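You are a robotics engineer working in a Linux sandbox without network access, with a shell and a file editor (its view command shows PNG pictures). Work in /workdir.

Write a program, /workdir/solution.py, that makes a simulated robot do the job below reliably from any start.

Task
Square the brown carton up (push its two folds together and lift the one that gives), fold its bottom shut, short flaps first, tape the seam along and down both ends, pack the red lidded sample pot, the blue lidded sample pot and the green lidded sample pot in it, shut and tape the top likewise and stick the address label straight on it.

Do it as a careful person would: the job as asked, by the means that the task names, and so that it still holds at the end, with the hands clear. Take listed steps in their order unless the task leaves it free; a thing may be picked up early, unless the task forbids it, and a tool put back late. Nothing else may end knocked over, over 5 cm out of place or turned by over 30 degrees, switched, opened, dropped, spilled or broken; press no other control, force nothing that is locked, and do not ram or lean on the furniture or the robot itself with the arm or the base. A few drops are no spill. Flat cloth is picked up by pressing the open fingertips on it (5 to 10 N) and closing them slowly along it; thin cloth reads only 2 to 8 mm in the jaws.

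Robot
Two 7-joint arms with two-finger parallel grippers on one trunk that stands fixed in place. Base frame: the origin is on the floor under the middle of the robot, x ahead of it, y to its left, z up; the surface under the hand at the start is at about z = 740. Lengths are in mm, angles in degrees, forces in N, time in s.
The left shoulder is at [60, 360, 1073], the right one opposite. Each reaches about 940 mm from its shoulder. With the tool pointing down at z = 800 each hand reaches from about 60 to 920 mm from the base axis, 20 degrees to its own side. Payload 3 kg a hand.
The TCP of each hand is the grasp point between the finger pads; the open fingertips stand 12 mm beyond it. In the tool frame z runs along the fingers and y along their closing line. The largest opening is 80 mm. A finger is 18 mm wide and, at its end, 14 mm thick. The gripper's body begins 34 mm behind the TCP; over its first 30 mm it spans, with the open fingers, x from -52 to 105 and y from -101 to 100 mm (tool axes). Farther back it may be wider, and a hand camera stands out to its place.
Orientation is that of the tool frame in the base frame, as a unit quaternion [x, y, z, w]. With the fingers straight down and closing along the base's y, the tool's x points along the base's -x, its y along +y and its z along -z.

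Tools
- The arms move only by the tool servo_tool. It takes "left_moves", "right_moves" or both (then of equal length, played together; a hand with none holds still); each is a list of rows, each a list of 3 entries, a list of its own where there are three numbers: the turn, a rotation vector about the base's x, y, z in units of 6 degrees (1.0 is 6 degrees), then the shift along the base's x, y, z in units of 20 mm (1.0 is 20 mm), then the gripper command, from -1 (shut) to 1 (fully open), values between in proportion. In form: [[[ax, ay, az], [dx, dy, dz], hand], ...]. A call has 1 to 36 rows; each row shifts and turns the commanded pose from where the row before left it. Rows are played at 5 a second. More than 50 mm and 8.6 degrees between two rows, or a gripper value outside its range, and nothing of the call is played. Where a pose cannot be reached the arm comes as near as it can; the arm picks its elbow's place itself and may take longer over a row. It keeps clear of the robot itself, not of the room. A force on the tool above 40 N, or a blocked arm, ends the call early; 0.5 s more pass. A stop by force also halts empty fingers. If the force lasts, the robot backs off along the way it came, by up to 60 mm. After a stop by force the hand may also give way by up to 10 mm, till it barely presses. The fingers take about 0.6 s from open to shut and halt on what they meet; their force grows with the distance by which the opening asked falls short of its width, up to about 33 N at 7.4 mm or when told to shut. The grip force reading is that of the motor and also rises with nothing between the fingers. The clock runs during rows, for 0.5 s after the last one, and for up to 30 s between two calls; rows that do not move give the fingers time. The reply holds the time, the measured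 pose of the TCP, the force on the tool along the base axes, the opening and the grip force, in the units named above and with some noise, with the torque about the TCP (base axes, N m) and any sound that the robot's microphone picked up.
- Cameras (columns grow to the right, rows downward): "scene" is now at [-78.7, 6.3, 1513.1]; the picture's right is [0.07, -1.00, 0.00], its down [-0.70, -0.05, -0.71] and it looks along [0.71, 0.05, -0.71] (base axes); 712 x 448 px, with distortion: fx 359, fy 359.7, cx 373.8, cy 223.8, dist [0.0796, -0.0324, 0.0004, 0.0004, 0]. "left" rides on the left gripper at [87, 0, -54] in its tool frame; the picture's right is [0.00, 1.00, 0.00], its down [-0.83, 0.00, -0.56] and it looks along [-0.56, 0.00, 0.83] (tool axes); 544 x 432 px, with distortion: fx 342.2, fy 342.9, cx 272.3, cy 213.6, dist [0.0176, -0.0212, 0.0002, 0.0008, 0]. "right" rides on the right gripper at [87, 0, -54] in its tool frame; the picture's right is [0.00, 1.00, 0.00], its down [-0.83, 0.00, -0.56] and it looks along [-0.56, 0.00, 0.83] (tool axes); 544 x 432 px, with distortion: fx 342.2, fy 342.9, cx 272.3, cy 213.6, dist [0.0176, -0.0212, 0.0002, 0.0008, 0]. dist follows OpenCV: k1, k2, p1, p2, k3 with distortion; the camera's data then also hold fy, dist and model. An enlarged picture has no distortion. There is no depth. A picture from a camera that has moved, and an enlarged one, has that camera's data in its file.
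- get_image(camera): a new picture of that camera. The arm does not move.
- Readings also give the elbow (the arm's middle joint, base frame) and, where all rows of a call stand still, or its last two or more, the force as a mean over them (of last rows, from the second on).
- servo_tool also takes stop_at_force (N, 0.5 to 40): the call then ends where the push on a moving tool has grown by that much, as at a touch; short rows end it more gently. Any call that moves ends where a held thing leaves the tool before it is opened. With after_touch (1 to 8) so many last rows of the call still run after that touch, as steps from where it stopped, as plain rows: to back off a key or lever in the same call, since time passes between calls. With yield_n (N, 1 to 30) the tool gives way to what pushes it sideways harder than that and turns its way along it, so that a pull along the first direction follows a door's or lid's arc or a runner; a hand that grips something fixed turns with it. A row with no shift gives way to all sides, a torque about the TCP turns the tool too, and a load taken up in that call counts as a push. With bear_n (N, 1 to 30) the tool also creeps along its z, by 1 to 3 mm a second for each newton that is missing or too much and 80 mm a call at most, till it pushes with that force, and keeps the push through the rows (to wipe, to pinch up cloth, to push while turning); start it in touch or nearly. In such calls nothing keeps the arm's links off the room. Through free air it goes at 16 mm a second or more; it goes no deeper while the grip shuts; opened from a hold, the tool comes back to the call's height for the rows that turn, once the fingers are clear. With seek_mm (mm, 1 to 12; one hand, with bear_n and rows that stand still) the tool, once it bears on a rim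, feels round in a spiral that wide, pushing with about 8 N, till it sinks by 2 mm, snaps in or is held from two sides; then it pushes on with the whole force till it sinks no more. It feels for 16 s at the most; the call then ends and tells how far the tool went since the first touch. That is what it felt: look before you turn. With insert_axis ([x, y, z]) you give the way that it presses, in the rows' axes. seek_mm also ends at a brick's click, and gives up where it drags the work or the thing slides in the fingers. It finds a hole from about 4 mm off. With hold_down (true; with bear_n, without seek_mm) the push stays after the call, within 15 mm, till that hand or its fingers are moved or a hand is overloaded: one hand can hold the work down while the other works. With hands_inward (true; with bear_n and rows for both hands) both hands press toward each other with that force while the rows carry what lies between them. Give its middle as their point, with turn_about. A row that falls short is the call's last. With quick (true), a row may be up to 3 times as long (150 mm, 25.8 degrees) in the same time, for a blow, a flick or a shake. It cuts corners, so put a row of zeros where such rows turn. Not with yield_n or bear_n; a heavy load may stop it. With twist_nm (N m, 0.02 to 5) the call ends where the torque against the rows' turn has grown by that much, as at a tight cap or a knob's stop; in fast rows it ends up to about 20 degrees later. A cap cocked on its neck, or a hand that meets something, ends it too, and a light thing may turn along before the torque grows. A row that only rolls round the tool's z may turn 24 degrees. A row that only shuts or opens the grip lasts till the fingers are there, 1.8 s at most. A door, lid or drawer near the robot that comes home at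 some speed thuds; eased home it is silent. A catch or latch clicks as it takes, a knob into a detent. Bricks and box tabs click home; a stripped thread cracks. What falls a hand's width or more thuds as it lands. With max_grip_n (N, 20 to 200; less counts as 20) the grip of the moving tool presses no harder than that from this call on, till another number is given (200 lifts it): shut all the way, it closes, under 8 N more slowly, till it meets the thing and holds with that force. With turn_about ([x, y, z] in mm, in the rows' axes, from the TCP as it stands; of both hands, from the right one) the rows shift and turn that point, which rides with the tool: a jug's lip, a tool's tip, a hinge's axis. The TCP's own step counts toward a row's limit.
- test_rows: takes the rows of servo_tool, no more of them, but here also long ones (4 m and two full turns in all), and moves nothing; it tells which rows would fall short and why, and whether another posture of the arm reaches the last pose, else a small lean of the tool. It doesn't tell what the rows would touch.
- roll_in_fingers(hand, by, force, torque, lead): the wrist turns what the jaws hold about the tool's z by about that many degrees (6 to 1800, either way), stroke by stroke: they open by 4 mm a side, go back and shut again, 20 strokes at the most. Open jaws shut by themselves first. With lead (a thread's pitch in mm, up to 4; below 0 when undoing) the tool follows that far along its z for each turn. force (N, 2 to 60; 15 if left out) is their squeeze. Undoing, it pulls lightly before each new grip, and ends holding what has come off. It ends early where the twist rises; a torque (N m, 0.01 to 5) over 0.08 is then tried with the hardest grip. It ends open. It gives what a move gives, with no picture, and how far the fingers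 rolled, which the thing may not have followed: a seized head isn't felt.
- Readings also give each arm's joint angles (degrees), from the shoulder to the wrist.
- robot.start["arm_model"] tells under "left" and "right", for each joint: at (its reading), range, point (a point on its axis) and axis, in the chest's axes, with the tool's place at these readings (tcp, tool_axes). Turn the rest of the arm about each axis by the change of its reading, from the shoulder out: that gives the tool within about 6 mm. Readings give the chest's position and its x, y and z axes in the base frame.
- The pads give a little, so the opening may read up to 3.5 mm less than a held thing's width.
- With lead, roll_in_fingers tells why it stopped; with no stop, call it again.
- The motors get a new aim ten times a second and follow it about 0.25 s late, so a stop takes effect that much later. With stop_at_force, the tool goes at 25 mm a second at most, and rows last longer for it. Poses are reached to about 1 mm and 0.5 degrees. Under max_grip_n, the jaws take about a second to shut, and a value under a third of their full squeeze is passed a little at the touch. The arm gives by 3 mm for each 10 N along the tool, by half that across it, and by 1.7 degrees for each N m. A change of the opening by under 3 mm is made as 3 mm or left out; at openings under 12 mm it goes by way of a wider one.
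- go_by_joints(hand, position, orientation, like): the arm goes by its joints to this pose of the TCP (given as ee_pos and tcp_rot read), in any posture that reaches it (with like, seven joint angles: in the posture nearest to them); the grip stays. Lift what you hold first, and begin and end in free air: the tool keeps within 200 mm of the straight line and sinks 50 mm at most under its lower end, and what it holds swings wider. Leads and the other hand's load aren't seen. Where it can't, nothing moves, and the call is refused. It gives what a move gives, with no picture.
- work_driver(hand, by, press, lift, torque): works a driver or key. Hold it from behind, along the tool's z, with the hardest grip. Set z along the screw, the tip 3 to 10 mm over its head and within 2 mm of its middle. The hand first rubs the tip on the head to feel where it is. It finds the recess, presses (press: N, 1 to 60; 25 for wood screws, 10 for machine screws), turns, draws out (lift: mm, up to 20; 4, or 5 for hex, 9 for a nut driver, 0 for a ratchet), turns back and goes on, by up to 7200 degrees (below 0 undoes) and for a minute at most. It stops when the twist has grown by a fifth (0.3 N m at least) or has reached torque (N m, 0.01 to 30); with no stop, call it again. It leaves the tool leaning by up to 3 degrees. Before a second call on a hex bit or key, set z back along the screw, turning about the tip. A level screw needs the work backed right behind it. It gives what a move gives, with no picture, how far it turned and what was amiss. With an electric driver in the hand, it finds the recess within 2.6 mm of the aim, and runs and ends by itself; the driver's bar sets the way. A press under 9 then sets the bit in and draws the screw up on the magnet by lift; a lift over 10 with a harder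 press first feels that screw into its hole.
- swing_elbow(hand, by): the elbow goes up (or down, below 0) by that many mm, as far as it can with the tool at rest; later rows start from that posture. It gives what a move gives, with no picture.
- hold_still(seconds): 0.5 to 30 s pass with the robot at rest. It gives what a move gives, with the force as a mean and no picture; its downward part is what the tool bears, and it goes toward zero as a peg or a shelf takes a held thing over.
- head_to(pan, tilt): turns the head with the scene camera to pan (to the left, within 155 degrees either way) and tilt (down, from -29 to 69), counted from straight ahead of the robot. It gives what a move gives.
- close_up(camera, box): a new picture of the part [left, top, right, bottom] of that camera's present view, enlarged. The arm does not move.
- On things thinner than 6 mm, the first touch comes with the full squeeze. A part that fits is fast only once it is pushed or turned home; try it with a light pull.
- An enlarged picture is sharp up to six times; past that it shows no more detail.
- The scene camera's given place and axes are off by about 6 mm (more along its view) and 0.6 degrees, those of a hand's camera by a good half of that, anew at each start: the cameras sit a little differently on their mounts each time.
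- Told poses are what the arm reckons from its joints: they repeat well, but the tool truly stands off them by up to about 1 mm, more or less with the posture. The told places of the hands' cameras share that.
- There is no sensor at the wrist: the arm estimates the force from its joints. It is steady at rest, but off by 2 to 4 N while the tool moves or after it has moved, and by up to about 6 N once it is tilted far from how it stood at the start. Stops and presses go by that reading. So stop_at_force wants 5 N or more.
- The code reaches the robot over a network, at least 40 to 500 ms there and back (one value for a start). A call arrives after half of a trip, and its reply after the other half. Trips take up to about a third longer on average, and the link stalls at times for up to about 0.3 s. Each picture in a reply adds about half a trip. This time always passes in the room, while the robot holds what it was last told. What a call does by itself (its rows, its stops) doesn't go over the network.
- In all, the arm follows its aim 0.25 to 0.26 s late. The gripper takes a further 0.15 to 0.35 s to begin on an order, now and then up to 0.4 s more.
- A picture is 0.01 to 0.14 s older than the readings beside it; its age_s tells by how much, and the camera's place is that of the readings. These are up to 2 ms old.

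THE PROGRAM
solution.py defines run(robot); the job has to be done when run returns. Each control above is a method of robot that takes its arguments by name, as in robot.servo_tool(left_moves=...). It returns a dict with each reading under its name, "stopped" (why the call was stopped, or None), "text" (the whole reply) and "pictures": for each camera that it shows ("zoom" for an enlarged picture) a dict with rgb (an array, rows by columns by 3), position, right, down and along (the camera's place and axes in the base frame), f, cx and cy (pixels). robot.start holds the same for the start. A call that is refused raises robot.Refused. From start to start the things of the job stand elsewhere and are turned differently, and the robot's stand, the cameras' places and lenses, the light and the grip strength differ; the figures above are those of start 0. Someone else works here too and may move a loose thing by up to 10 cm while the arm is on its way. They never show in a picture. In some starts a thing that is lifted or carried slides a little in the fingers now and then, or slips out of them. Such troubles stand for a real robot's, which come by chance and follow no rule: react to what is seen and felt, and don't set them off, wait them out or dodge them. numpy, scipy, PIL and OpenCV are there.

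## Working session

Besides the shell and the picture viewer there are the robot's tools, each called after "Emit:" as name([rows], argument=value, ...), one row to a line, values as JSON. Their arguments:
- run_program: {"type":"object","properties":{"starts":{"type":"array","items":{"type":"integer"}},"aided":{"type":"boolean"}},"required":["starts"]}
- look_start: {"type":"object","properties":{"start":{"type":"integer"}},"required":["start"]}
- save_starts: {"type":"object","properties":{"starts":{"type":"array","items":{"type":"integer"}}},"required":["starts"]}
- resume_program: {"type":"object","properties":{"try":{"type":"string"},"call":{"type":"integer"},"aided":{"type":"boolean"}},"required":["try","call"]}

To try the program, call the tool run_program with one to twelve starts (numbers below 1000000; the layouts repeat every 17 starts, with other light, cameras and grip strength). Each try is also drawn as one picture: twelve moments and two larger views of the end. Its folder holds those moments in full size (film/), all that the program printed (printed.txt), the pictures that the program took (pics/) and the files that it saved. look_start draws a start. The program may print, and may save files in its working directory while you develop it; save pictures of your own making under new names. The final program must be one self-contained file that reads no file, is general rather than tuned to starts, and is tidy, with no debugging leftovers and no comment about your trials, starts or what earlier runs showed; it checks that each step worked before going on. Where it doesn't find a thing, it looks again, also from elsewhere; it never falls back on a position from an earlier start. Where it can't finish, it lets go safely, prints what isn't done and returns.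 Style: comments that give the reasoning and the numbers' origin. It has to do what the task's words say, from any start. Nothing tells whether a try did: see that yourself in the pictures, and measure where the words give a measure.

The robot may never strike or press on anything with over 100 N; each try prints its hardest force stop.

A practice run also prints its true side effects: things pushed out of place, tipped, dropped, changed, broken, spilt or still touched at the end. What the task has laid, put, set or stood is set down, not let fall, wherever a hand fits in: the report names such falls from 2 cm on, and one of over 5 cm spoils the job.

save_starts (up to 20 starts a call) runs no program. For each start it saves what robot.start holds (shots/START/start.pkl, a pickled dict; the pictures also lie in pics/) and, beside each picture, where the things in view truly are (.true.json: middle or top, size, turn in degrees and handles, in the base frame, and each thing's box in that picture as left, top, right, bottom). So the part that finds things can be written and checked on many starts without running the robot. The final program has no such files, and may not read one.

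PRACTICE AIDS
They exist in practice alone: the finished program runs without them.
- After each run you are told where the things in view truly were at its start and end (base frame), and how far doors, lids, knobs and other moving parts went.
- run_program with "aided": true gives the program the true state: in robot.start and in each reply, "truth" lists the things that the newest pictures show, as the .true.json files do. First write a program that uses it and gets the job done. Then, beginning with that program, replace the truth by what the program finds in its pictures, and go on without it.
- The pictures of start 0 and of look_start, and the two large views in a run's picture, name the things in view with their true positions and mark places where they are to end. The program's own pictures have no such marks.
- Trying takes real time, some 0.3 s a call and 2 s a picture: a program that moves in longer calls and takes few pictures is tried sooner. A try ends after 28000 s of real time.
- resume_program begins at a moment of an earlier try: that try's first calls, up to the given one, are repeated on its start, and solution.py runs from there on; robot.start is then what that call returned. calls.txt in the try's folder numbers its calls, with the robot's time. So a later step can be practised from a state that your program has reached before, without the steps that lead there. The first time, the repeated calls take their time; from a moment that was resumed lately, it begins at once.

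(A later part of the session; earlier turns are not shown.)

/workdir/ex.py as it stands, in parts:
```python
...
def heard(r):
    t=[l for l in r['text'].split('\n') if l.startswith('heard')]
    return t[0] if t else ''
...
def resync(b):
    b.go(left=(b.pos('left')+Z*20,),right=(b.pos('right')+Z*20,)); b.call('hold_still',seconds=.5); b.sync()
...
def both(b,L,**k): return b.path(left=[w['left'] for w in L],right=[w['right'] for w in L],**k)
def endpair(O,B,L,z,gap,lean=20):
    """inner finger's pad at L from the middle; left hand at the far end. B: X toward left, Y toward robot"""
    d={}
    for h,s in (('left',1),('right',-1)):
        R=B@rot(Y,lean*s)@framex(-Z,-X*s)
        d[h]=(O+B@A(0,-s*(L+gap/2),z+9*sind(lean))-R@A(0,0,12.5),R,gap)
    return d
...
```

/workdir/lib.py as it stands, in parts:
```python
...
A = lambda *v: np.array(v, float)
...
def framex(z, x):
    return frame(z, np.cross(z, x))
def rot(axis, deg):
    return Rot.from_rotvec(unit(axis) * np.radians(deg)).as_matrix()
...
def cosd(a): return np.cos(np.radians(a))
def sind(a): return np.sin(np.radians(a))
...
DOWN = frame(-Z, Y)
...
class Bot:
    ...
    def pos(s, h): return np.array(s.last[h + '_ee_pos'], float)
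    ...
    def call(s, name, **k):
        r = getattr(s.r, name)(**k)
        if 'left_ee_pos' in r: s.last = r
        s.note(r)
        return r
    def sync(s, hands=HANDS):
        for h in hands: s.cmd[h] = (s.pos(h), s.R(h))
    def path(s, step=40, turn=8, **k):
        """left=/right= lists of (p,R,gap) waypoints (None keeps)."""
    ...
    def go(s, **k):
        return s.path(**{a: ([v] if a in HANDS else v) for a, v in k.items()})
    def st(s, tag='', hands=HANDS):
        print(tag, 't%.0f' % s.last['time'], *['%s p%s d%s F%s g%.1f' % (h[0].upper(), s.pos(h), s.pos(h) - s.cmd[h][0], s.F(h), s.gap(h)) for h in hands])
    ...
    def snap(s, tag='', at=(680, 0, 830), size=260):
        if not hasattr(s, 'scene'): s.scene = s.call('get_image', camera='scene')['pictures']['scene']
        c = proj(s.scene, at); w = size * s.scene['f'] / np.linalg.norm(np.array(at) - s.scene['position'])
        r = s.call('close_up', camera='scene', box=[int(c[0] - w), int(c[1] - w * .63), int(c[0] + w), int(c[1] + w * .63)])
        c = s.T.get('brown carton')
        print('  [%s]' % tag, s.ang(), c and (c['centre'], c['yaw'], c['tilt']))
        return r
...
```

```bash
cd /workdir; cat >> ex.py <<'E'
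def pack(b,O,yaw,name,L,W,th,phi,psi,h=7,d=11):
    p=A(*b.T[name+' lidded sample pot']['centre'][:2],791.5-d+12.5)
    Rg=rot(X,-psi)@framex(-Z,-Y)
    b.go(right=(p+Z*160,Rg,58)); b.go(right=(p+Z*30,)); b.go(right=(p,),step=10); b.go(right=(None,None,0)); b.st('grip',('right',))
    b.go(right=(p+Z*185,),step=25)
    M=rot(Z,yaw-90)@np.diag([np.sign(L),-1,1])
    Rp=rot(Z,th)@rot(Y,phi); base=A(abs(L),W,0)+rot(Z,th)@A(-24*(1-cosd(phi)),0,h+24*abs(sind(phi)))
    R=M@Rp@rot(X,psi)@framex(-Z,Y); R=R@np.diag([1,np.linalg.det(R),1]); q=A(O[0],O[1],747.5)+M@(base+Rp@Z*(43+12.5-d))
    b.go(right=(A(*q[:2],980),R)); b.go(right=(q+Z*25,),step=20); b.go(right=(q,),step=5); b.st('in',('right',)); print(b.last['right_joint angles']); b.snap('',O,200)
    print(b.T.get(name+' lidded sample pot'))
    r=b.go(right=(None,None,60)); print(heard(r)); b.go(right=(q+Z*170,),step=20); b.call('get_image',camera='right'); print(b.T.get(name+' lidded sample pot'))
E
cat > solution.py <<'E'
exec(open('/workdir/ex.py').read())
def run(robot):
    b = Bot(robot); resync(b)
    O=A(632,24.5,853); B=rot(Z,88.5)
    b.go(left=([640,300,1050],)); b.go(right=([560,-200,1020],DOWN)); b.snap('',(640,-100,800),300); T=dict(b.T)
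    pack(b,O,88.5,'red',42,38,17.5,-22,20); b.T=T
    pack(b,O,88.5,'blue',51,-17,-33,-20.5,16); b.T=T
    pack(b,O,88.5,'green',-48,0,-28,-17,19)
E
```

```text
(no output)
```

Emit:
resume_program(try="043_start2", call=178, aided=true)

```text
start 2: the program ran to its end; ended at 372 s after 42 calls; force stops 0; side effects: none; picture: runs/044_start2/film.png
truly, at the start (base frame, mm): brown carton middle [674.0, 77.0, 742.0], turned -83.0 degrees; red lidded sample pot middle [582.0, -216.0, 770.0], turned -93.0 degrees; brown carton inside top [624.0, 71.0, 813.0], turned -83.0 degrees; blue lidded sample pot middle [662.0, -220.0, 770.0], turned -93.0 degrees; green lidded sample pot middle [741.0, -224.0, 770.0], turned -93.0 degrees; address label middle [712.0, 337.0, 823.0], turned -101.0 degrees; red tape gun middle [694.0, -347.0, 777.0], turned -3.0 degrees; sample board middle [703.0, -308.0, 744.0], turned -93.0 degrees; brown carton left bottom flap middle [583.0, 97.0, 748.0], turned to 0.0 degrees (shut 90.0, open 0.0); label feeder middle [745.0, 331.0, 785.0], turned -101.0 degrees; brown carton left wall middle [670.0, 107.0, 748.0], turned to 2.0 degrees (shut 90.0, open 0.0); brown carton front bottom flap middle [583.0, 66.0, 742.0], turned to 0.0 degrees (shut 90.0, open 0.0); brown carton right bottom flap middle [607.0, -102.0, 744.0], turned to -0.0 degrees (shut 90.0, open 0.0); brown carton back bottom flap middle [600.0, -73.0, 751.0], turned to 0.0 degrees (shut 90.0, open 0.0); label board middle [729.0, 334.0, 744.0], turned -101.0 degrees; brown carton right wall middle [694.0, -92.0, 744.0], turned to 2.0 degrees (shut 90.0, open 0.0)
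truly, at the end (base frame, mm): brown carton middle [634.0, -48.0, 797.0], turned 178.0 degrees; red lidded sample pot middle [666.0, -17.0, 769.0], turned -105.0 degrees; brown carton inside top [636.0, 24.0, 748.0], turned 178.0 degrees; blue lidded sample pot middle [689.0, 42.0, 769.0], turned -58.0 degrees; green lidded sample pot middle [587.0, 25.0, 769.0], turned -119.0 degrees; address label middle [712.0, 337.0, 823.0], turned -101.0 degrees; brown carton right top flap middle [501.0, 26.0, 869.0], turned to -55.4 degrees (shut 90.0, open 0.0); brown carton front top flap middle [633.0, -80.0, 869.0], turned to -63.9 degrees (shut 90.0, open 0.0); brown carton back top flap middle [633.0, 128.0, 869.0], turned to -63.5 degrees (shut 90.0, open 0.0); brown carton right wall middle [531.0, 27.0, 797.0], turned to 87.3 degrees (shut 90.0, open 0.0); brown carton back wall middle [632.0, 96.0, 797.0], turned to 92.7 degrees (shut 90.0, open 0.0); brown carton left top flap middle [763.0, 22.0, 870.0], turned to -53.6 degrees (shut 90.0, open 0.0); brown carton left wall middle [734.0, 21.0, 797.0], turned to 87.3 degrees (shut 90.0, open 0.0); brown carton right bottom flap middle [566.0, 27.0, 745.0], turned to 89.8 degrees (shut 90.0, open 0.0); brown carton front bottom flap middle [635.0, -12.0, 742.0], turned to 90.1 degrees (shut 90.0, open 0.0); brown carton back bottom flap middle [630.0, 60.0, 742.0], turned to 90.1 degrees (shut 90.0, open 0.0)
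truly, parts that move: brown carton left bottom flap turns from 90 (shut) to 0 (open) degrees: 0 at the start, 0 to 89.8 on the way, 89.8 at the end; brown carton left wall turns from 90 (shut) to 0 (open) degrees: 2 at the start, 2 to 87.3 on the way, 87.3 at the end; brown carton front bottom flap turns from 90 (shut) to 0 (open) degrees: 0 at the start, 0 to 90.1 on the way, 90.1 at the end; brown carton right bottom flap turns from 90 (shut) to 0 (open) degrees: -0 at the start, -0 to 89.8 on the way, 89.8 at the end; brown carton back bottom flap turns from 90 (shut) to 0 (open) degrees: 0 at the start, 0 to 90.1 on the way, 90.1 at the end; brown carton right wall turns from 90 (shut) to 0 (open) degrees: 2 at the start, 2 to 87.3 on the way, 87.3 at the end; brown carton front top flap turns from 90 (shut) to 0 (open) degrees: -64 at the start, -64 to -63.9 on the way, -63.9 at the end; brown carton back top flap turns from 90 (shut) to 0 (open) degrees: -63.6 at the start, -63.6 to -63.5 on the way, -63.5 at the end
  [] btf=-63.5 bw=92.7 ftf=-63.9 ltf=-53.6 rtf=-55.4 rw=87.3 ([634.0, -48.0, 797.0], 178.0, 90)
grip t325 R p[ 581.7 -215.3  791.8] d[-0.3  0.7 -1.2] F[-0.6 -2.   0.8] g46.7
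in t332 R p[656.3  -7.7 804. ] d[ 0.7  0.9 -0.8] F[-0.1 -0.7  1.1] g47.0
[29.1, 50.0, 9.8, 84.1, -43.4, 60.2, -4.6]
  [] bbf=90.1 btf=-63.5 bw=92.7 fbf=90.1 ftf=-63.9 lbf=89.8 ltf=-53.6 lw=87.3 rbf=89.8 rw=87.3 ([634.0, -48.0, 797.0], 178.0, 90)
{'name': 'red lidded sample pot', 'centre': [664.0, -11.0, 783.0], 'size': [48.0, 48.0, 43.0], 'yaw': -112.0, 'tilt': 22, 'foot_top_z': [754.0, 813.0]}

{'name': 'red lidded sample pot', 'centre': [666.0, -17.0, 769.0], 'size': [48.0, 48.0, 43.0], 'yaw': -105.0, 'tilt': 0, 'foot_top_z': [747.0, 790.0]}
grip t342 R p[ 661.4 -219.8  792.4] d[ 0.4  1.2 -0.6] F[-0.5 -0.6  0.3] g46.7
in t350 R p[669.4  31.8 803.6] d[ 0.6  0.6 -1. ] F[0.  0.8 0.5] g46.7
[23.4, 47.2, 11.5, 94.0, -55.5, 29.6, -41.7]
  [] bbf=90.1 btf=-63.5 bw=92.7 fbf=90.1 ftf=-63.9 lbf=89.8 ltf=-53.6 lw=87.3 rbf=89.8 rw=87.3 ([634.0, -48.0, 797.0], 178.0, 90)
{'name': 'blue lidded sample pot', 'centre': [677.0, 35.0, 783.0], 'size': [48.0, 48.0, 43.0], 'yaw': -61.0, 'tilt': 20, 'foot_top_z': [754.0, 812.0]}

{'name': 'blue lidded sample pot', 'centre': [689.0, 42.0, 769.0], 'size': [48.0, 48.0, 43.0], 'yaw': -58.0, 'tilt': 0, 'foot_top_z': [747.0, 790.0]}
grip t360 R p[ 737.4 -224.2  791.5] d[ 0.4  0.8 -1.5] F[0.4 0.6 1. ] g47.0
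in t368 R p[597.   19.6 802.4] d[ 0.7  0.8 -1.7] F[-0.7 -2.3  0.2] g47.0
[22.5, 56.4, 16.5, 71.0, -7.7, 79.2, -25.4]
  [] bbf=90.1 btf=-63.5 bw=92.7 fbf=90.1 ftf=-63.9 lbf=89.8 lw=87.3 rbf=89.8 rtf=-55.4 rw=87.3 ([634.0, -48.0, 797.0], 178.0, 90)
{'name': 'green lidded sample pot', 'centre': [591.0, 22.0, 782.0], 'size': [48.0, 48.0, 43.0], 'yaw': -122.0, 'tilt': 17, 'foot_top_z': [754.0, 810.0]}

{'name': 'green lidded sample pot', 'centre': [587.0, 25.0, 769.0], 'size': [48.0, 48.0, 43.0], 'yaw': -119.0, 'tilt': 0, 'foot_top_z': [747.0, 790.0]}
```

```bash
cd /workdir; cat >> ex.py <<'E'
def foldshort(b,O,B,a0=-55):
    P=lambda F,z,gap,lean=12:endpair(O,B,F+14,z,gap,lean=lean)
    def Q(a,off=0,up=0): return P(101.75-70*sind(a)+3+off,-4+70*cosd(a)-15+up,0,np.interp(a,[-50,0],[28,15]))
    both(b,[Q(a0,0,110),Q(a0,8,30)]); both(b,[Q(a0,8)],step=15); b.st('pre')
    both(b,[Q(a) for a in np.arange(a0,1,5)]); b.st('0'); b.snap('',O,260)
    both(b,[P(104,50,0),P(144,50,0)],step=15); b.go(left=(None,None,80),right=(None,None,80)); b.sync()
    both(b,[P(101.75-41*sind(a),-4+np.interp(a,[0,45],[54,41])*cosd(a)+1,80) for a in range(0,91,8)]); b.st('90'); b.snap('',O,260)
    both(b,[P(62,-4-25,80)],step=5); b.st('deep'); b.snap('',O,260)
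    both(b,[P(62,10,80),P(75,95,80)],step=12); b.snap('rel',O,260)
def longpose(O,B,s,al,along,off=0,up=0):
    inc=np.interp(al,[-25,20],[0,40]); r=np.interp(al,[-20,20,90],[55,52,48])
    x=71.75-r*sind(al)+1.75*cosd(al); z=r*cosd(al)+1.75*sind(al)
    k=np.interp(al,[-20,0],[1,0]); x+=k*(-(70-r)*sind(al)); z+=k*((70-r)*cosd(al)-15)
    R=B@rot(Y,inc*s)@framex(-Z,X*s); w=np.clip((al-40+15)/30,0,1)
    return (O+B@A(s*(x+off),along,z+up)-R@A(-9+18*w,0,12.5),R,50)
def closetop(b,O,B,a0=-64):
    R=B@rot(Y,-8)@framex(-Z,-X); H=lambda z:(O+B@A(-35,0,z-2.25)-R@A(9,0,12.5),R,80)
    b.go(left=longpose(O,B,1,a0,40,30,130),right=(b.pos('right')+A(30,-60,20),DOWN)); b.go(right=H(110)); b.go(right=H(50)); b.go(right=H(-4),step=6); b.st('short'); b.snap('',O,260)
    b.go(left=longpose(O,B,1,a0,40,10,0),step=20)
    b.path(left=[longpose(O,B,1,a,40) for a in np.arange(a0,1,5)]); b.st('0'); b.snap('',O,260)
    b.path(left=[longpose(O,B,1,a,40) for a in np.arange(0,91,5)]+[longpose(O,B,1,90,40,0,-6)]); b.st('90'); b.snap('',O,260)
    b.path(right=[(H(40)[0]-B@X*15,),(H(90)[0]-B@X*60,),longpose(O,B,-1,a0,-60,10,70),longpose(O,B,-1,a0,-60,10,0)],step=20)
    b.path(right=[longpose(O,B,-1,a,-60) for a in np.arange(a0,91,5)]+[longpose(O,B,-1,90,-60,0,-5)]); b.st('90'); b.snap('',O,260)
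    b.path(left=[longpose(O,B,1,a,40) for a in (70,50,30,15)]+[longpose(O,B,1,15,60,30,60)]); b.snap('',O,260)
    R=B@rot(X,-30)@framex(-Z,Y); P=lambda z,x=0:(O+B@A(x,70,z+1.75)-R@A(9,0,12.5),R,50)
    b.go(left=P(120,60)); b.go(left=P(62,38),step=20); b.path(left=[P(40,15),P(15,2),P(-8)],step=6); b.st('hold'); b.snap('',O,220)
    b.go(right=longpose(O,B,-1,90,-60,40,60),step=15); b.snap('',O,220)
E
cat > solution.py <<'E'
exec(open('/workdir/ex.py').read())
def run(robot):
    b = Bot(robot); resync(b)
    O=A(632,24.5,853); B=rot(Z,88.5)
    b.go(right=([470,0,1000],DOWN)); b.go(right=([460,0,1000],framex(-Z,Y)),left=([720,120,1040],framex(-Z,-Y)))
    foldshort(b,O,B)
    closetop(b,O,B)
E
tail -1 runs/044_start2/calls.txt
```

```text
220 371.9 s get_image
```

Emit:
resume_program(try="044_start2", call=220, aided=true)

```text
start 2: the program ran to its end; ended at 420 s after 41 calls; force stops 6, the hardest at 56 N; side effects: none; picture: runs/045_start2/film.png
truly, at the start (base frame, mm): brown carton middle [674.0, 77.0, 742.0], turned -83.0 degrees; red lidded sample pot middle [582.0, -216.0, 770.0], turned -93.0 degrees; brown carton inside top [624.0, 71.0, 813.0], turned -83.0 degrees; blue lidded sample pot middle [662.0, -220.0, 770.0], turned -93.0 degrees; green lidded sample pot middle [741.0, -224.0, 770.0], turned -93.0 degrees; address label middle [712.0, 337.0, 823.0], turned -101.0 degrees; red tape gun middle [694.0, -347.0, 777.0], turned -3.0 degrees; sample board middle [703.0, -308.0, 744.0], turned -93.0 degrees; brown carton left bottom flap middle [583.0, 97.0, 748.0], turned to 0.0 degrees (shut 90.0, open 0.0); label feeder middle [745.0, 331.0, 785.0], turned -101.0 degrees; brown carton left wall middle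 [670.0, 107.0, 748.0], turned to 2.0 degrees (shut 90.0, open 0.0); brown carton front bottom flap middle [583.0, 66.0, 742.0], turned to 0.0 degrees (shut 90.0, open 0.0); brown carton right bottom flap middle [607.0, -102.0, 744.0], turned to -0.0 degrees (shut 90.0, open 0.0); brown carton back bottom flap middle [600.0, -73.0, 751.0], turned to 0.0 degrees (shut 90.0, open 0.0); label board middle [729.0, 334.0, 744.0], turned -101.0 degrees; brown carton right wall middle [694.0, -92.0, 744.0], turned to 2.0 degrees (shut 90.0, open 0.0)
truly, at the end (base frame, mm): brown carton middle [606.0, 150.0, 763.0], turned -169.0 degrees; red lidded sample pot middle [631.0, 191.0, 775.0], turned -113.0 degrees; brown carton inside top [592.0, 222.0, 810.0], turned -169.0 degrees; blue lidded sample pot middle [662.0, -222.0, 769.0], turned -105.0 degrees; green lidded sample pot middle [740.0, -224.0, 769.0], turned -98.0 degrees; brown carton left top flap middle [738.0, 136.0, 860.0], turned to -53.0 degrees (shut 90.0, open 0.0); brown carton back top flap middle [600.0, 151.0, 953.0], turned to -62.3 degrees (shut 90.0, open 0.0); brown carton front top flap middle [621.0, 72.0, 763.0], turned to -61.6 degrees (shut 90.0, open 0.0); brown carton right top flap middle [482.0, 86.0, 857.0], turned to -54.8 degrees (shut 90.0, open 0.0); brown carton left wall middle [698.0, 196.0, 830.0], turned to 87.3 degrees (shut 90.0, open 0.0); brown carton back wall middle [589.0, 204.0, 895.0], turned to 92.7 degrees (shut 90.0, open 0.0); brown carton right wall middle [498.0, 158.0, 829.0], turned to 87.3 degrees (shut 90.0, open 0.0); brown carton left bottom flap middle [654.0, 235.0, 808.0], turned to 89.8 degrees (shut 90.0, open 0.0); brown carton back bottom flap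 middle [583.0, 240.0, 841.0], turned to 90.1 degrees (shut 90.0, open 0.0); carton leaflet middle [991.0, 77.0, 873.0], turned -90.0 degrees; brown carton right bottom flap middle [524.0, 212.0, 810.0], turned to 89.8 degrees (shut 90.0, open 0.0)
truly, parts that move: brown carton left bottom flap turns from 90 (shut) to 0 (open) degrees: 0 at the start, 0 to 89.8 on the way, 89.8 at the end; brown carton left wall turns from 90 (shut) to 0 (open) degrees: 2 at the start, 2 to 87.3 on the way, 87.3 at the end; brown carton front bottom flap turns from 90 (shut) to 0 (open) degrees: 0 at the start, 0 to 90.1 on the way, 90.1 at the end; brown carton right bottom flap turns from 90 (shut) to 0 (open) degrees: -0 at the start, -0 to 89.8 on the way, 89.8 at the end; brown carton back bottom flap turns from 90 (shut) to 0 (open) degrees: 0 at the start, 0 to 90.1 on the way, 90.1 at the end; brown carton right wall turns from 90 (shut) to 0 (open) degrees: 2 at the start, 2 to 87.3 on the way, 87.3 at the end; brown carton left top flap turns from 90 (shut) to 0 (open) degrees: -53.6 at the start, -53.6 to -53 on the way, -53 at the end; brown carton right top flap turns from 90 (shut) to 0 (open) degrees: -55.4 at the start, -55.4 to -54.8 on the way, -54.8 at the end
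.6 lbf=89.8 ltf=-53 lw=87.3 rbf=89.8 rtf=-54.8 rw=87.3 ([606.0, 150.0, 763.0], -169.0, 23)
   SHORT left 180.8 160.4 [38.2, 40.6, -20.9, 78.4, 27.9, 59.1, 118.7] ['s the arm can: row 1 (row 1: the arm would meet the other arm; short by 4.0 mm and 0.0 degrees)']
90 t409 L p[741.1  44.3 967.2] d[0. 0. 0.] F[-0.8  1.5 -0.4] g49.9 R p[519.4  15.8 965.1] d[-0.1  0.1  0. ] F[-2.5  0.6  0.4] g80.0
  [] bbf=90.1 btf=-62.3 bw=92.7 ftf=-61.6 lbf=89.8 ltf=-53 lw=87.3 rbf=89.8 rtf=-54.8 rw=87.3 ([606.0, 150.0, 763.0], -169.0, 23)
   SHORT right 239.6 151.3 [93.0, 23.8, -58.9, 118.1, 39.2, 50.5, 74.0] [' the arm can: row 1 (row 1: the arm would meet the other arm; short by 19.0 mm and 0.0 degrees)']
   SHORT right 198.7 152.2 [92.6, 23.8, -58.7, 118.0, 39.1, 50.7, 73.4] ['s the arm can: row 1 (row 1: the arm would meet the other arm; short by 5.0 mm and 0.0 degrees)']
90 t412 L p[741.1  44.3 967.2] d[0. 0. 0.] F[-0.8  1.4 -0.5] g49.9 R p[520.5  14.9 965.1] d[0. 0. 0.] F[-2.4  0.1  0.2] g49.9
  [] bbf=90.1 btf=-62.3 bw=92.7 ftf=-61.6 lbf=89.8 ltf=-53 lw=87.3 rbf=89.8 rtf=-54.8 rw=87.3 ([606.0, 150.0, 763.0], -169.0, 23)
   SHORT left 187.4 160.1 [38.2, 40.6, -20.9, 78.4, 27.9, 59.1, 118.7] ['s the arm can: row 1 (row 1: the arm would meet the other arm; short by 8.0 mm and 8.0 degrees)']
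  [] bbf=90.1 btf=-62.3 bw=92.7 ftf=-61.6 lbf=89.8 ltf=-53 lw=87.3 rbf=89.8 rtf=-54.8 rw=87.3 ([606.0, 150.0, 763.0], -169.0, 23)
   SHORT left 182.3 116.8 [38.2, 40.6, -20.9, 78.4, 27.9, 59.1, 118.7] [' the arm can: row 1 (row 1: the arm would meet the other arm; short by 12.0 mm and 8.0 degrees)']
   SHORT left 181.1 116.8 [38.2, 40.6, -20.9, 78.4, 27.9, 59.1, 118.7] [' the arm can: row 1 (row 1: the arm would meet the other arm; short by 12.0 mm and 8.0 degrees)']
   SHORT left 207.1 116.8 [38.2, 40.6, -20.9, 78.4, 27.9, 59.1, 118.7] ['s the arm can: row 1 (row 1: the arm would meet the other arm; short by 6.0 mm and 0.0 degrees)']
hold t416 L p[741.1  44.3 967.2] d[0. 0. 0.] F[-0.9  1.3 -0.5] g49.9 R p[520.5  15.  965.1] d[0.  0.1 0. ] F[-2.4  0.1  0.2] g49.9
  [] bbf=90.1 btf=-62.3 bw=92.7 ftf=-61.6 lbf=89.8 ltf=-53 lw=87.3 rbf=89.8 rtf=-54.8 rw=87.3 ([606.0, 150.0, 763.0], -169.0, 23)
   SHORT right 59.6 49.5 [51.5, 24.4, -24.4, 113.0, 63.1, 33.9, -57.1] ['the arm can: row 14 (row 14: the arm would meet the other arm; short by 5.0 mm and 4.0 degrees)']
  [] bbf=90.1 btf=-62.3 bw=92.7 ftf=-61.6 lbf=89.8 ltf=-53 lw=87.3 rbf=89.8 rtf=-54.8 rw=87.3 ([606.0, 150.0, 763.0], -169.0, 23)
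```

```bash
cd /workdir; head -24 runs/045_start2/printed.txt | cut -c1-220; sed -n '176,226p' runs/045_start2/calls.txt | tr '\n' ';'; echo; sed -n '176,226p' runs/044_start2/calls.txt | tr '\n' ';'
```

```text
pre t387 L p[816.   24.8 890.3] d[-0.2 -0.7  0.9] F[-2.3  1.3 -0.4] g0.0 R p[448.2  23.7 889.2] d[ 0.4  0.2 -0.2] F[-1.   0.4  0.1] g0.0
0 t390 L p[751.3  24.9 919.1] d[0.5 0.3 0.7] F[-1.4  1.9 -0.9] g0.0 R p[513.5  23.5 918.5] d[ 0.3 -0.9  0.1] F[-1.9  0.5 -2.8] g0.0
  [] bbf=90.1 btf=-62.3 bw=92.7 fbf=90.1 ftf=-61.6 lbf=89.8 ltf=-53 lw=87.3 rbf=89.8 rtf=-54.8 rw=87.3 ([606.0, 150.0, 763.0], -169.0, 23)
90 t396 L p[746.5  23.1 865.6] d[-0.3 -1.   0.1] F[-2.2  0.5  0.5] g80.0 R p[517.5  25.6 865.3] d[ 0.3  0.7 -0.2] F[-0.9  0.6 -0.6] g80.0
  [] bbf=90.1 btf=-62.3 bw=92.7 fbf=90.1 ftf=-61.6 lbf=89.8 ltf=-53 lw=87.3 rbf=89.8 rtf=-54.8 rw=87.3 ([606.0, 150.0, 763.0], -169.0, 23)
deep t398 L p[747.5  23.  837.7] d[-0.5 -1.1 -0.4] F[-1.8  1.5 -0.7] g80.0 R p[516.   24.9 837.9] d[ 0.  -0.  -0.2] F[ 0.   0.8 -0.2] g80.0
  [] bbf=90.1 btf=-62.3 bw=92.7 fbf=90.1 ftf=-61.6 lbf=89.8 ltf=-53 lw=87.3 rbf=89.8 rtf=-54.8 rw=87.3 ([606.0, 150.0, 763.0], -169.0, 23)
  [rel] bbf=90.1 btf=-62.3 bw=92.7 fbf=90.1 ftf=-61.6 lbf=89.8 ltf=-53 lw=87.3 rbf=89.8 rtf=-54.8 rw=87.3 ([606.0, 150.0, 763.0], -169.0, 23)
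   SHORT left 216.3 158.7 [38.2, 40.6, -21.0, 78.5, 28.1, 59.0, 118.7] ['s the arm can: row 3 (row 3: the arm would meet the other arm; short by 3.0 mm and 2.0 degrees)']
   SHORT right 60.7 79.8 [109.5, 45.4, -81.1, 117.7, 62.5, 65.5, 78.8] ['s the arm can: row 3 (row 3: the arm would meet the other arm; short by 3.0 mm and 2.0 degrees)']
   SHORT right 113.8 151.6 [93.2, 23.7, -59.1, 118.2, 39.1, 50.5, 74.6] ['s the arm can: row 3 (row 3: the arm would meet the other arm; short by 6.0 mm and 7.0 degrees)']
   SHORT right 124.7 151.6 [93.2, 23.7, -59.1, 118.1, 39.1, 50.5, 74.6] ['s the arm can: row 1 (row 1: the arm would meet the other arm; short by 7.0 mm and 8.0 degrees)']
   SHORT right 154.3 151.3 [93.0, 23.8, -58.9, 118.1, 39.2, 50.5, 74.0] ['s the arm can: row 1 (row 1: the arm would meet the other arm; short by 6.0 mm and 5.0 degrees)']
short t406 L p[741.1  44.3 967.2] d[-0.1 -0.4  0. ] F[-0.8  1.5 -0.5] g49.9 R p[519.5  15.7 965.1] d[0. 0. 0.] F[-2.5  0.6  0.4] g80.0
  [] bbf=90.1 btf=-62.3 bw=92.7 ftf=-61.6 lbf=89.8 ltf=-53 lw=87.3 rbf=89.8 rtf=-54.8 rw=87.3 ([606.0, 150.0, 763.0], -169.0, 23)
   SHORT left 217.0 159.0 [38.2, 40.6, -20.9, 78.4, 27.9, 59.1, 118.7] [' the arm can: row 1 (row 1: the arm would meet the other arm; short by 11.0 mm and 8.0 degrees)']
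   SHORT left 171.0 159.3 [38.2, 40.6, -20.9, 78.4, 27.9, 59.1, 118.7] [' the arm can: row 1 (row 1: the arm would meet the other arm; short by 11.0 mm and 8.0 degrees)']
0 t408 L p[741.1  44.3 967.2] d[0. 0. 0.] F[-0.7  1.5 -0.4] g49.9 R p[519.4  15.8 965.1] d[-0.1  0.1  0. ] F[-2.5  0.6  0.4] g80.0
  [] bbf=90.1 btf=-62.3 bw=92.7 ftf=-61.6 lbf=89.8 ltf=-53 lw=87.3 rbf=89.8 rtf=-54.8 rw=87.3 ([606.0, 150.0, 763.0], -169.0, 23)
   SHORT left 180.8 160.4 [38.2, 40.6, -20.9, 78.4, 27.9, 59.1, 118.7] ['s the arm can: row 1 (row 1: the arm would meet the other arm; short by 4.0 mm and 0.0 degrees)']
90 t409 L p[741.1  44.3 967.2] d[0. 0. 0.] F[-0.8  1.5 -0.4] g49.9 R p[519.4  15.8 965.1] d[-0.1  0.1  0. ] F[-2.5  0.6  0.4] g80.0
  [] bbf=90.1 btf=-62.3 bw=92.7 ftf=-61.6 lbf=89.8 ltf=-53 lw=87.3 rbf=89.8 rtf=-54.8 rw=87.3 ([606.0, 150.0, 763.0], -169.0, 23)
   SHORT right 239.6 151.3 [93.0, 23.8, -58.9, 118.1, 39.2, 50.5, 74.0] [' the arm can: row 1 (row 1: the arm would meet the other arm; short by 19.0 mm and 0.0 degrees)']
   SHORT right 198.7 152.2 [92.6, 23.8, -58.7, 118.0, 39.1, 50.7, 73.4] ['s the arm can: row 1 (row 1: the arm would meet the other arm; short by 5.0 mm and 0.0 degrees)']
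176 307.3 s close_up;177 310.1 s servo_tool;178 310.1 s close_up;179 310.9 s servo_tool;180 312.0 s hold_still;181 314.3 s servo_tool;182 317.3 s servo_tool;183 317.3 s get_image;184 317.4 s close_up;185 320.4 s servo_tool;186 321.8 s servo_tool;187 322.9 s servo_tool;188 324.6 s servo_tool;189 326.8 s servo_tool;190 328.7 s servo_tool;191 330.8 s servo_tool;192 332.4 s servo_tool;193 332.4 s close_up;194 333.6 s servo_tool;195 336.0 s servo_tool;196 336.1 s get_image;197 338.0 s servo_tool;198 339.4 s servo_tool;199 340.5 s servo_tool;200 342.2 s servo_tool;201 343.7 s servo_tool;202 346.4 s servo_tool;203 348.8 s servo_tool;204 350.3 s servo_tool;205 350.4 s close_up;206 352.6 s servo_tool;207 355.7 s servo_tool;208 355.8 s get_image;209 358.5 s servo_tool;210 360.6 s servo_tool;211 361.8 s servo_tool;212 362.9 s servo_tool;213 364.4 s servo_tool;214 366.6 s servo_tool;215 368.8 s servo_tool;216 370.2 s servo_tool;217 370.2 s close_up;218 372.1 s servo_tool;219 374.4 s servo_tool;220 374.5 s get_image;221 375.3 s servo_tool;222 376.3 s hold_still;223 378.7 s servo_tool;224 384.1 s servo_tool;225 386.2 s servo_tool;226 387.1 s servo_tool;
176 307.3 s close_up;177 310.1 s servo_tool;178 310.1 s close_up;179 310.9 s servo_tool;180 312.0 s hold_still;181 314.3 s servo_tool;182 317.3 s servo_tool;183 317.3 s get_image;184 317.4 s close_up;185 320.4 s servo_tool;186 321.8 s servo_tool;187 322.9 s servo_tool;188 324.6 s servo_tool;189 326.8 s servo_tool;190 328.7 s servo_tool;191 330.8 s servo_tool;192 332.4 s servo_tool;193 332.4 s close_up;194 333.6 s servo_tool;195 336.0 s servo_tool;196 336.1 s get_image;197 338.0 s servo_tool;198 339.4 s servo_tool;199 340.5 s servo_tool;200 342.2 s servo_tool;201 344.4 s servo_tool;202 346.3 s servo_tool;203 348.5 s servo_tool;204 350.0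 s servo_tool;205 350.1 s close_up;206 351.3 s servo_tool;207 353.6 s servo_tool;208 353.7 s get_image;209 355.7 s servo_tool;210 357.2 s servo_tool;211 358.4 s servo_tool;212 360.1 s servo_tool;213 362.3 s servo_tool;214 364.5 s servo_tool;215 366.6 s servo_tool;216 368.2 s servo_tool;217 368.2 s close_up;218 369.4 s servo_tool;219 371.8 s servo_tool;220 371.9 s get_image;
```

View /workdir/runs/045_start2/film.png

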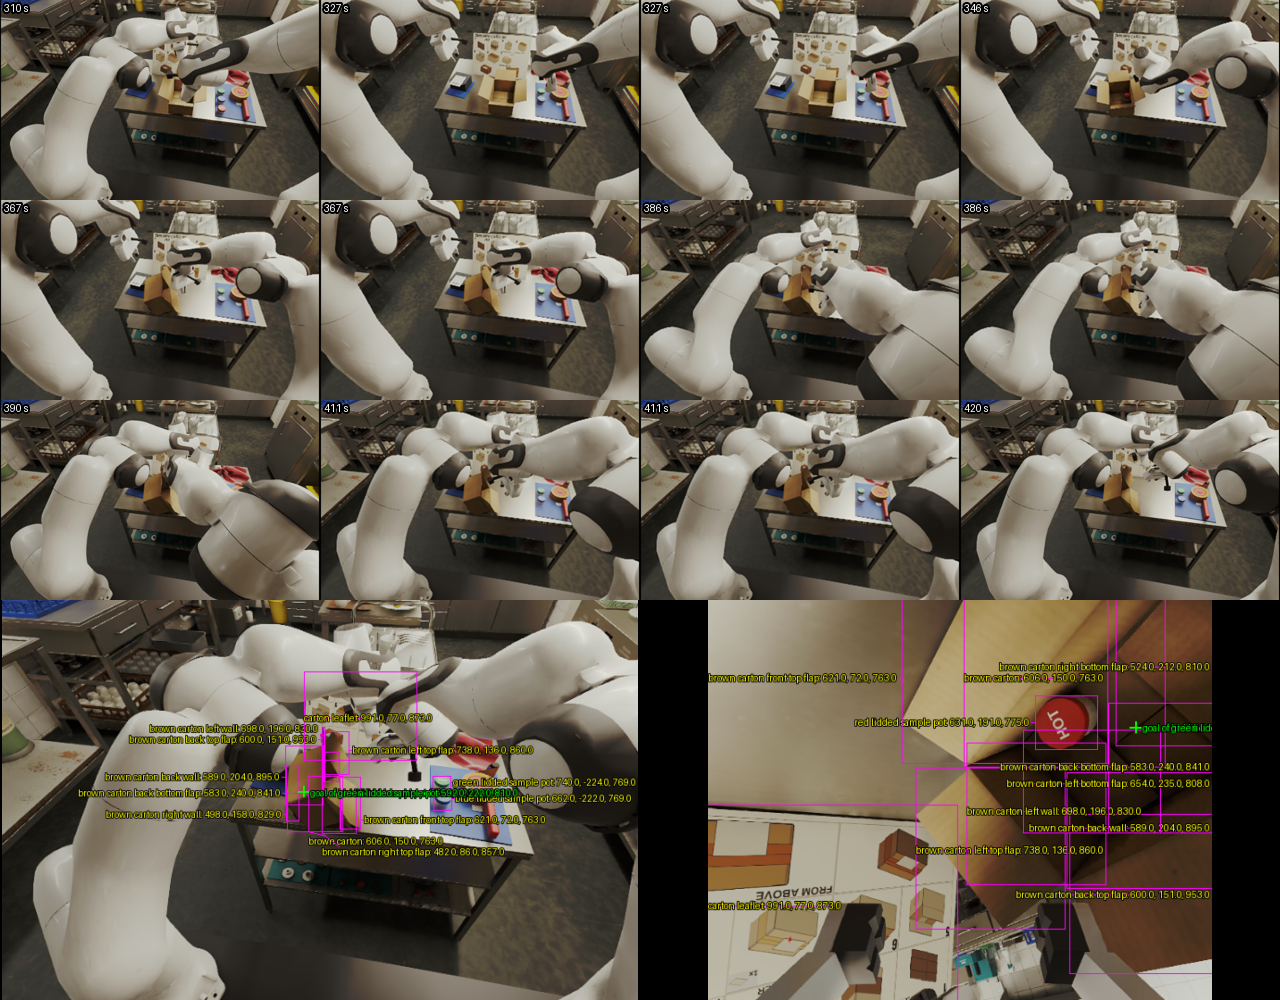

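```bash
cd /workdir; for r in 015 022 023 024 025 026 027; do echo "== $r"; sed -n '3,$p' runs/${r}_*/solution.py | cut -c1-220; grep -E "^\s+\[" runs/${r}_*/printed.txt | cut -c1-170 | tail -9; done
```

```text
== 015
    b = Bot(robot)
    drag(b,A(612,85,740),-90)
    square(b); b.snap('done')
    C,u,a=flat(b); th=b.T['left wall']['now']
    G=C+u*140*cosd(th)+Z*(2+140*sind(th))-a*(126-22)
    print('G',G)
    Rp=lambda ph: rot(Y,-ph)@framex(-Z,Y)
    b.path(left=[([520,G[1],1020],Rp(0),40),([480,G[1],970],Rp(45)),(G-a*60,Rp(90))]); b.st('pre',('left',)); print(b.last['left_joint angles'])
    b.call('get_image',camera='left')
    b.go(left=(G,),step=10); b.go(left=(None,None,0)); b.st('grip',('left',)); b.snap('grip')
    b.go(left=(G+Z*30,),step=5); b.snap('up30')
    b.go(left=(G+Z*100,),step=8); b.snap('up100')
    b.go(left=(A(640,G[1],1040),Rp(0)),step=10,turn=3); b.snap('hang'); b.st()
  [drag] bbf=0 btf=0 bw=178 fbf=0.1 lbf=0 ltf=0 lw=2 rbf=-0 rtf=-0 rw=2 ([613.0, 85.0, 742.0], -90.0, 0)
  [top] bbf=-0 btf=-0 bw=93 fbf=0.1 lbf=0 ltf=0 lw=87 rbf=-0 rtf=-0 rw=87 ([614.0, 25.0, 763.0], -90.0, 12)
  [rel] bbf=-0 bw=131.2 fbf=0.1 ftf=0.1 lbf=0 ltf=0 lw=48.8 rbf=-0 rtf=-0 rw=48.8 ([616.0, 47.0, 742.0], -89.0, 0)
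  [done] bbf=-0 bw=143.7 fbf=0.1 ftf=0.1 lbf=0 ltf=0 lw=36.3 rbf=-0 ([616.0, 50.0, 742.0], -89.0, 0)
  [grip] bbf=0.2 btf=-0 bw=145 fbf=0.1 ftf=0.1 lbf=0 lw=35 rbf=-0 rtf=-0 rw=35 ([617.0, 51.0, 742.0], -89.0, 0)
  [up30] bbf=1.1 btf=-0 bw=135 fbf=0.1 ftf=0.1 lbf=0 lw=45 rbf=-0 rtf=-0 rw=45 ([614.0, 34.0, 750.0], -89.0, 2)
  [up100] bbf=1.1 btf=-0 bw=134.7 fbf=0.1 ftf=0.1 lbf=0 lw=45.3 rbf=-0 rtf=-0 rw=45.3 ([614.0, 34.0, 820.0], -89.0, 1)
  [hang] bbf=-1.3 btf=-0 bw=134.2 fbf=0.1 ftf=0.1 lbf=0 lw=45.8 rbf=-0 rtf=-0 rw=45.8 ([538.0, 33.0, 934.0], -90.0, 88)
== 022
def run(robot):
    b = Bot(robot); out=[]
    b.go(left=([500,420,1050],DOWN))
    sc=b.call('get_image',camera='scene')['pictures']['scene']
    P=A(520,-20,990); v=unit(P+A(60,0,60)-sc['position']); z=np.cross(Y,v); z=z*-np.sign(z[2])
    for R,g in ((framex(z,-Y),80),(frame(z,Y),80),(frame(z,Y),0)):
        b.go(right=(P,R,g)); b.call('hold_still',seconds=1)
        c=proj(sc,P-z*70); w=170*sc['f']/np.linalg.norm(P-sc['position'])
        pic=b.call('close_up',camera='scene',box=[int(c[0]-w),int(c[1]-w*.8),int(c[0]+w),int(c[1]+w*.8)])['pictures']['zoom']
        out.append((pic,b.pos('right'),b.R('right')))
    pickle.dump(out,open('hand.pkl','wb'))
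== 023
    b = Bot(robot); b.snap()
    backfold(b,36)
  [] bbf=-0 bw=143.7 fbf=0.1 ftf=0.1 lbf=0 ltf=0 lw=36.3 rbf=-0 ([616.0, 50.0, 742.0], -89.0, 0)
  [] bbf=-0 btf=-0 bw=100.1 fbf=0.1 ftf=0.1 lbf=0 ltf=0 lw=79.9 rbf=-0 rw=79.9 ([618.0, -1.0, 742.0], -89.0, 0)
  [] bbf=-0 btf=-0 bw=143.8 fbf=0.1 ftf=0.1 lbf=0 ltf=0 lw=36.2 rbf=-0 rw=36.2 ([616.0, 71.0, 742.0], -89.0, 0)
  [] bbf=-0 btf=-0 bw=143.8 fbf=0.1 ftf=0.1 lbf=0 ltf=0 lw=36.2 rbf=-0 rw=36.2 ([616.0, 71.0, 742.0], -89.0, 0)
  [] bbf=-0 btf=-0 bw=149.5 fbf=0.1 ftf=0.1 lbf=0 ltf=0 lw=30.5 rbf=-0 ([616.0, 75.0, 742.0], -89.0, 0)
  [] bbf=-0 btf=-0 bw=171.2 fbf=0.1 ftf=0.1 lbf=0 ltf=0 lw=8.8 rbf=-0 ([619.0, 93.0, 744.0], -91.0, 1)
  [back] bbf=-0 btf=-0 bw=164.7 fbf=0.1 ftf=0.1 lbf=0 ltf=0 lw=15.3 rbf=-0 ([619.0, 93.0, 742.0], -91.0, 0)
  [rel] bbf=-0 btf=-0 bw=164.7 fbf=0.1 lbf=0 ltf=0 lw=15.3 rbf=-0 ([619.0, 93.0, 742.0], -91.0, 0)
== 024
    b = Bot(robot); b.snap()
    backfold(b,36)
  [] bbf=-0 bw=143.7 fbf=0.1 ftf=0.1 lbf=0 ltf=0 lw=36.3 rbf=-0 ([616.0, 50.0, 742.0], -89.0, 0)
  [] bbf=-0 btf=-0 bw=118.1 fbf=0.3 ftf=0.1 lbf=0 ltf=0 lw=61.9 rbf=-0 rw=61.9 ([618.0, -7.0, 743.0], -89.0, 1)
  [] bbf=-0 btf=-0 bw=134.5 fbf=0.3 ftf=0.1 lbf=0 lw=45.5 rbf=-0 rw=45.5 ([616.0, 30.0, 742.0], -89.0, 0)
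  [] bbf=-0 btf=-0 bw=143.7 fbf=0.3 ftf=0.1 lbf=0 ltf=0 lw=36.3 rbf=-0 rw=36.3 ([616.0, 64.0, 742.0], -89.0, 0)
  [] bbf=-0 btf=-0 bw=150 fbf=0.3 ftf=0.1 lbf=0 ltf=0 lw=30 rbf=-0 ([616.0, 68.0, 742.0], -89.0, 0)
  [] bbf=-0 btf=-0 bw=171.8 fbf=0.3 ftf=0.1 lbf=0 ltf=0 lw=8.2 rbf=-0 ([617.0, 88.0, 742.0], -90.0, 0)
  [back] bbf=-0 btf=-0 bw=165.2 fbf=0.3 ftf=0.1 lbf=0 ltf=0 lw=14.8 rbf=-0 ([617.0, 88.0, 742.0], -90.0, 0)
  [rel] bbf=-0 btf=-0 bw=165.2 fbf=0.3 ftf=0.1 lbf=0 ltf=0 lw=14.8 rbf=-0 ([617.0, 88.0, 742.0], -90.0, 0)
== 025
    b = Bot(robot); b.snap()
    backfold(b,36)
  [] bbf=-0 btf=-0 bw=104.4 fbf=0.1 ftf=0.1 lbf=0 ltf=0 lw=75.6 rbf=-0 rw=75.6 ([617.0, -20.0, 743.0], -89.0, 1)
  [] bbf=-0 btf=-0 bw=96.9 fbf=0.1 ftf=0.1 lbf=0 ltf=0 lw=83.1 rbf=-0 rw=83.1 ([618.0, -20.0, 742.0], -89.0, 0)
  [] bbf=-0 btf=-0 bw=85.7 fbf=0.1 ftf=0.1 lbf=0 ltf=0 lw=94.3 rbf=-0 rw=94.3 ([618.0, -15.0, 742.0], -89.0, 0)
  [] bbf=-0 btf=-0 bw=84.7 fbf=0.1 ftf=0.1 lbf=0 ltf=0 lw=95.3 rbf=-0 rw=95.3 ([618.0, -15.0, 742.0], -89.0, 0)
  [] bbf=-0 btf=-0 bw=70.1 fbf=0.1 ftf=0.1 lbf=0 lw=109.9 rbf=-0 rtf=-0 rw=109.9 ([618.0, -15.0, 742.0], -89.0, 0)
  [] bbf=-0 btf=-0 bw=45 fbf=0.1 ftf=0.1 lbf=0 lw=135 rbf=-0 rtf=-0 rw=135 ([618.0, -22.0, 742.0], -88.0, 0)
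  [] bbf=-0 btf=-0 bw=45.1 fbf=0.2 ftf=0.2 lbf=0 lw=134.9 rbf=-0 rtf=-0 rw=134.9 ([620.0, -12.0, 742.0], -88.0, 0)
  [back] bbf=-0 btf=-0 bw=45 fbf=0.2 ftf=0.2 ltf=0 lw=135 rbf=-0 rtf=-0 rw=135 ([623.0, -12.0, 742.0], -88.0, 0)
  [rel] bbf=-0 btf=-0 bw=93.2 fbf=0.2 lbf=0 ltf=0 lw=86.8 rbf=-0 rtf=-0 rw=86.8 ([622.0, 3.0, 742.0], -89.0, 0)
== 026
    b = Bot(robot); b.snap()
    backfold(b,36)
    C,u,a=flat(b)
    tumble(b,C+Z*93.5,b.T['brown carton']['yaw']+90,A(650,20,866),0)
  [] bbf=-0 bw=143.7 fbf=0.1 ftf=0.1 lbf=0 ltf=0 lw=36.3 rbf=-0 ([616.0, 50.0, 742.0], -89.0, 0)
  [] bbf=-0 btf=-0 bw=92.3 fbf=0.1 ftf=0.1 lbf=0 ltf=0 lw=87.7 rbf=-0 rw=87.7 ([618.0, -4.0, 742.0], -89.0, 0)
  [] bbf=-0 btf=-0 bw=91 fbf=0.1 ftf=0.1 lbf=0 ltf=0 lw=89 rbf=-0 rw=89 ([618.0, -4.0, 742.0], -89.0, 0)
  [] bbf=-0 btf=-0 bw=45 fbf=0.1 ftf=0.1 lbf=0 lw=135 rbf=-0 rtf=-0 rw=135 ([617.0, -15.0, 742.0], -88.0, 0)
  [back] bbf=-0 btf=-0 bw=91.3 fbf=0.1 ftf=0.1 lbf=0 ltf=0 lw=88.7 rbf=-0 rw=88.7 ([617.0, -14.0, 742.0], -88.0, 0)
  [rel] bbf=-0 btf=-0 bw=101.5 lbf=0 ltf=0 lw=78.5 rbf=-0 rtf=-0 rw=78.5 ([617.0, -14.0, 742.0], -88.0, 0)
  [] bbf=-0 btf=-0 bw=90.9 fbf=0.2 lbf=0 ltf=0 lw=89.2 rbf=-0 rtf=-0 rw=89.2 ([617.0, -13.0, 742.0], -88.0, 0)
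  [up] bbf=-0 btf=-0 bw=90.1 fbf=0.2 lbf=0 ltf=0 lw=89.9 rbf=-0 rtf=-0 rw=89.9 ([557.0, 19.0, 890.0], -90.0, 90)
  [stands] bbf=-0 bw=91.1 fbf=0.2 lbf=0 ltf=0 lw=88.9 rbf=-0 rtf=-0 rw=88.9 ([557.0, 20.0, 866.0], -90.0, 90)
== 027
    b = Bot(robot); b.snap('',(640,0,880))
    S=lambda t='':(b.st(t),b.snap(t,(630,20,900),220))
    O,B=box(b); print(O)
    shortflaps(b,O,B)
    O,B=box(b); print(O)
    b.go(left=(b.pos('left')+A(0,30,30),),right=(b.pos('right')+A(0,-30,30),))
    longflaps(b,O,B)
    b.go(right=([600,-300,1050],DOWN))
    O,B=box(b); print(O)
    RL=B@rot(X,-30)@framex(-Z,Y)
    H=lambda z,g:(O+B@A(0,70,z+6)-RL@A(0,0,12.5),RL,g)
    b.go(left=H(90,60)); b.go(left=H(20,60),step=8); b.go(left=H(-7,50),step=4); S('hold'); print(b.last['left_joint angles'])
    b.call('get_image',camera='right')
    g=Gun(b); g.take(); print('GRIP',g.grip,g.G0[:,0])
  [] bbf=-0 bw=91.1 fbf=0.2 lbf=0 ltf=0 lw=88.9 rbf=-0 rtf=-0 rw=88.9 ([557.0, 20.0, 866.0], -90.0, 90)
  [] bbf=-0 btf=0.4 bw=91.1 fbf=0.2 ftf=0.5 lbf=84.7 ltf=0 lw=88.9 rbf=84 rtf=-0 rw=88.9 ([557.0, 20.0, 866.0], -90.0, 90)
  [] bbf=-0 btf=0.3 bw=91 fbf=0.2 ftf=0.7 lbf=172 ltf=0 lw=89 rbf=172 rtf=-0 rw=89 ([556.0, 19.0, 867.0], -89.0, 90)
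  [rel] bbf=-0 btf=0.4 bw=91.9 fbf=0.2 ftf=0.7 lbf=91.3 ltf=0 lw=88.1 rbf=91.2 rtf=-0 rw=88.1 ([557.0, 19.0, 866.0], -88.0, 90)
  [] bbf=20.7 btf=-0 bw=87.4 fbf=22.7 ftf=1.2 lbf=91.2 ltf=0 lw=92.6 rbf=91.2 rtf=-0 rw=92.6 ([556.0, 23.0, 866.0], -96.0, 90)
  [] bbf=51.3 btf=0.3 bw=88.3 fbf=51.8 ftf=1 lbf=91.2 ltf=0 lw=91.7 rbf=91.2 rtf=-0 rw=91.7 ([556.0, 24.0, 866.0], -96.0, 90)
  [] bbf=84.8 btf=0.7 bw=89.4 fbf=82.5 ftf=0.5 lbf=91.2 lw=90.6 rbf=91.2 rtf=-0 rw=90.6 ([557.0, 25.0, 866.0], -95.0, 90)
  [rel] bbf=41.4 btf=0.6 bw=91.1 fbf=40.2 ftf=0.6 lbf=91.2 ltf=0 lw=88.9 rbf=91.1 rtf=-0 rw=88.9 ([557.0, 26.0, 866.0], -94.0, 90)
  [hold] bbf=90.2 btf=1.2 bw=91.9 fbf=90.4 ftf=0.9 lbf=91.1 ltf=0 lw=88.1 rbf=91.1 rw=88.1 ([557.0, 27.0, 866.0], -94.0, 90)
```

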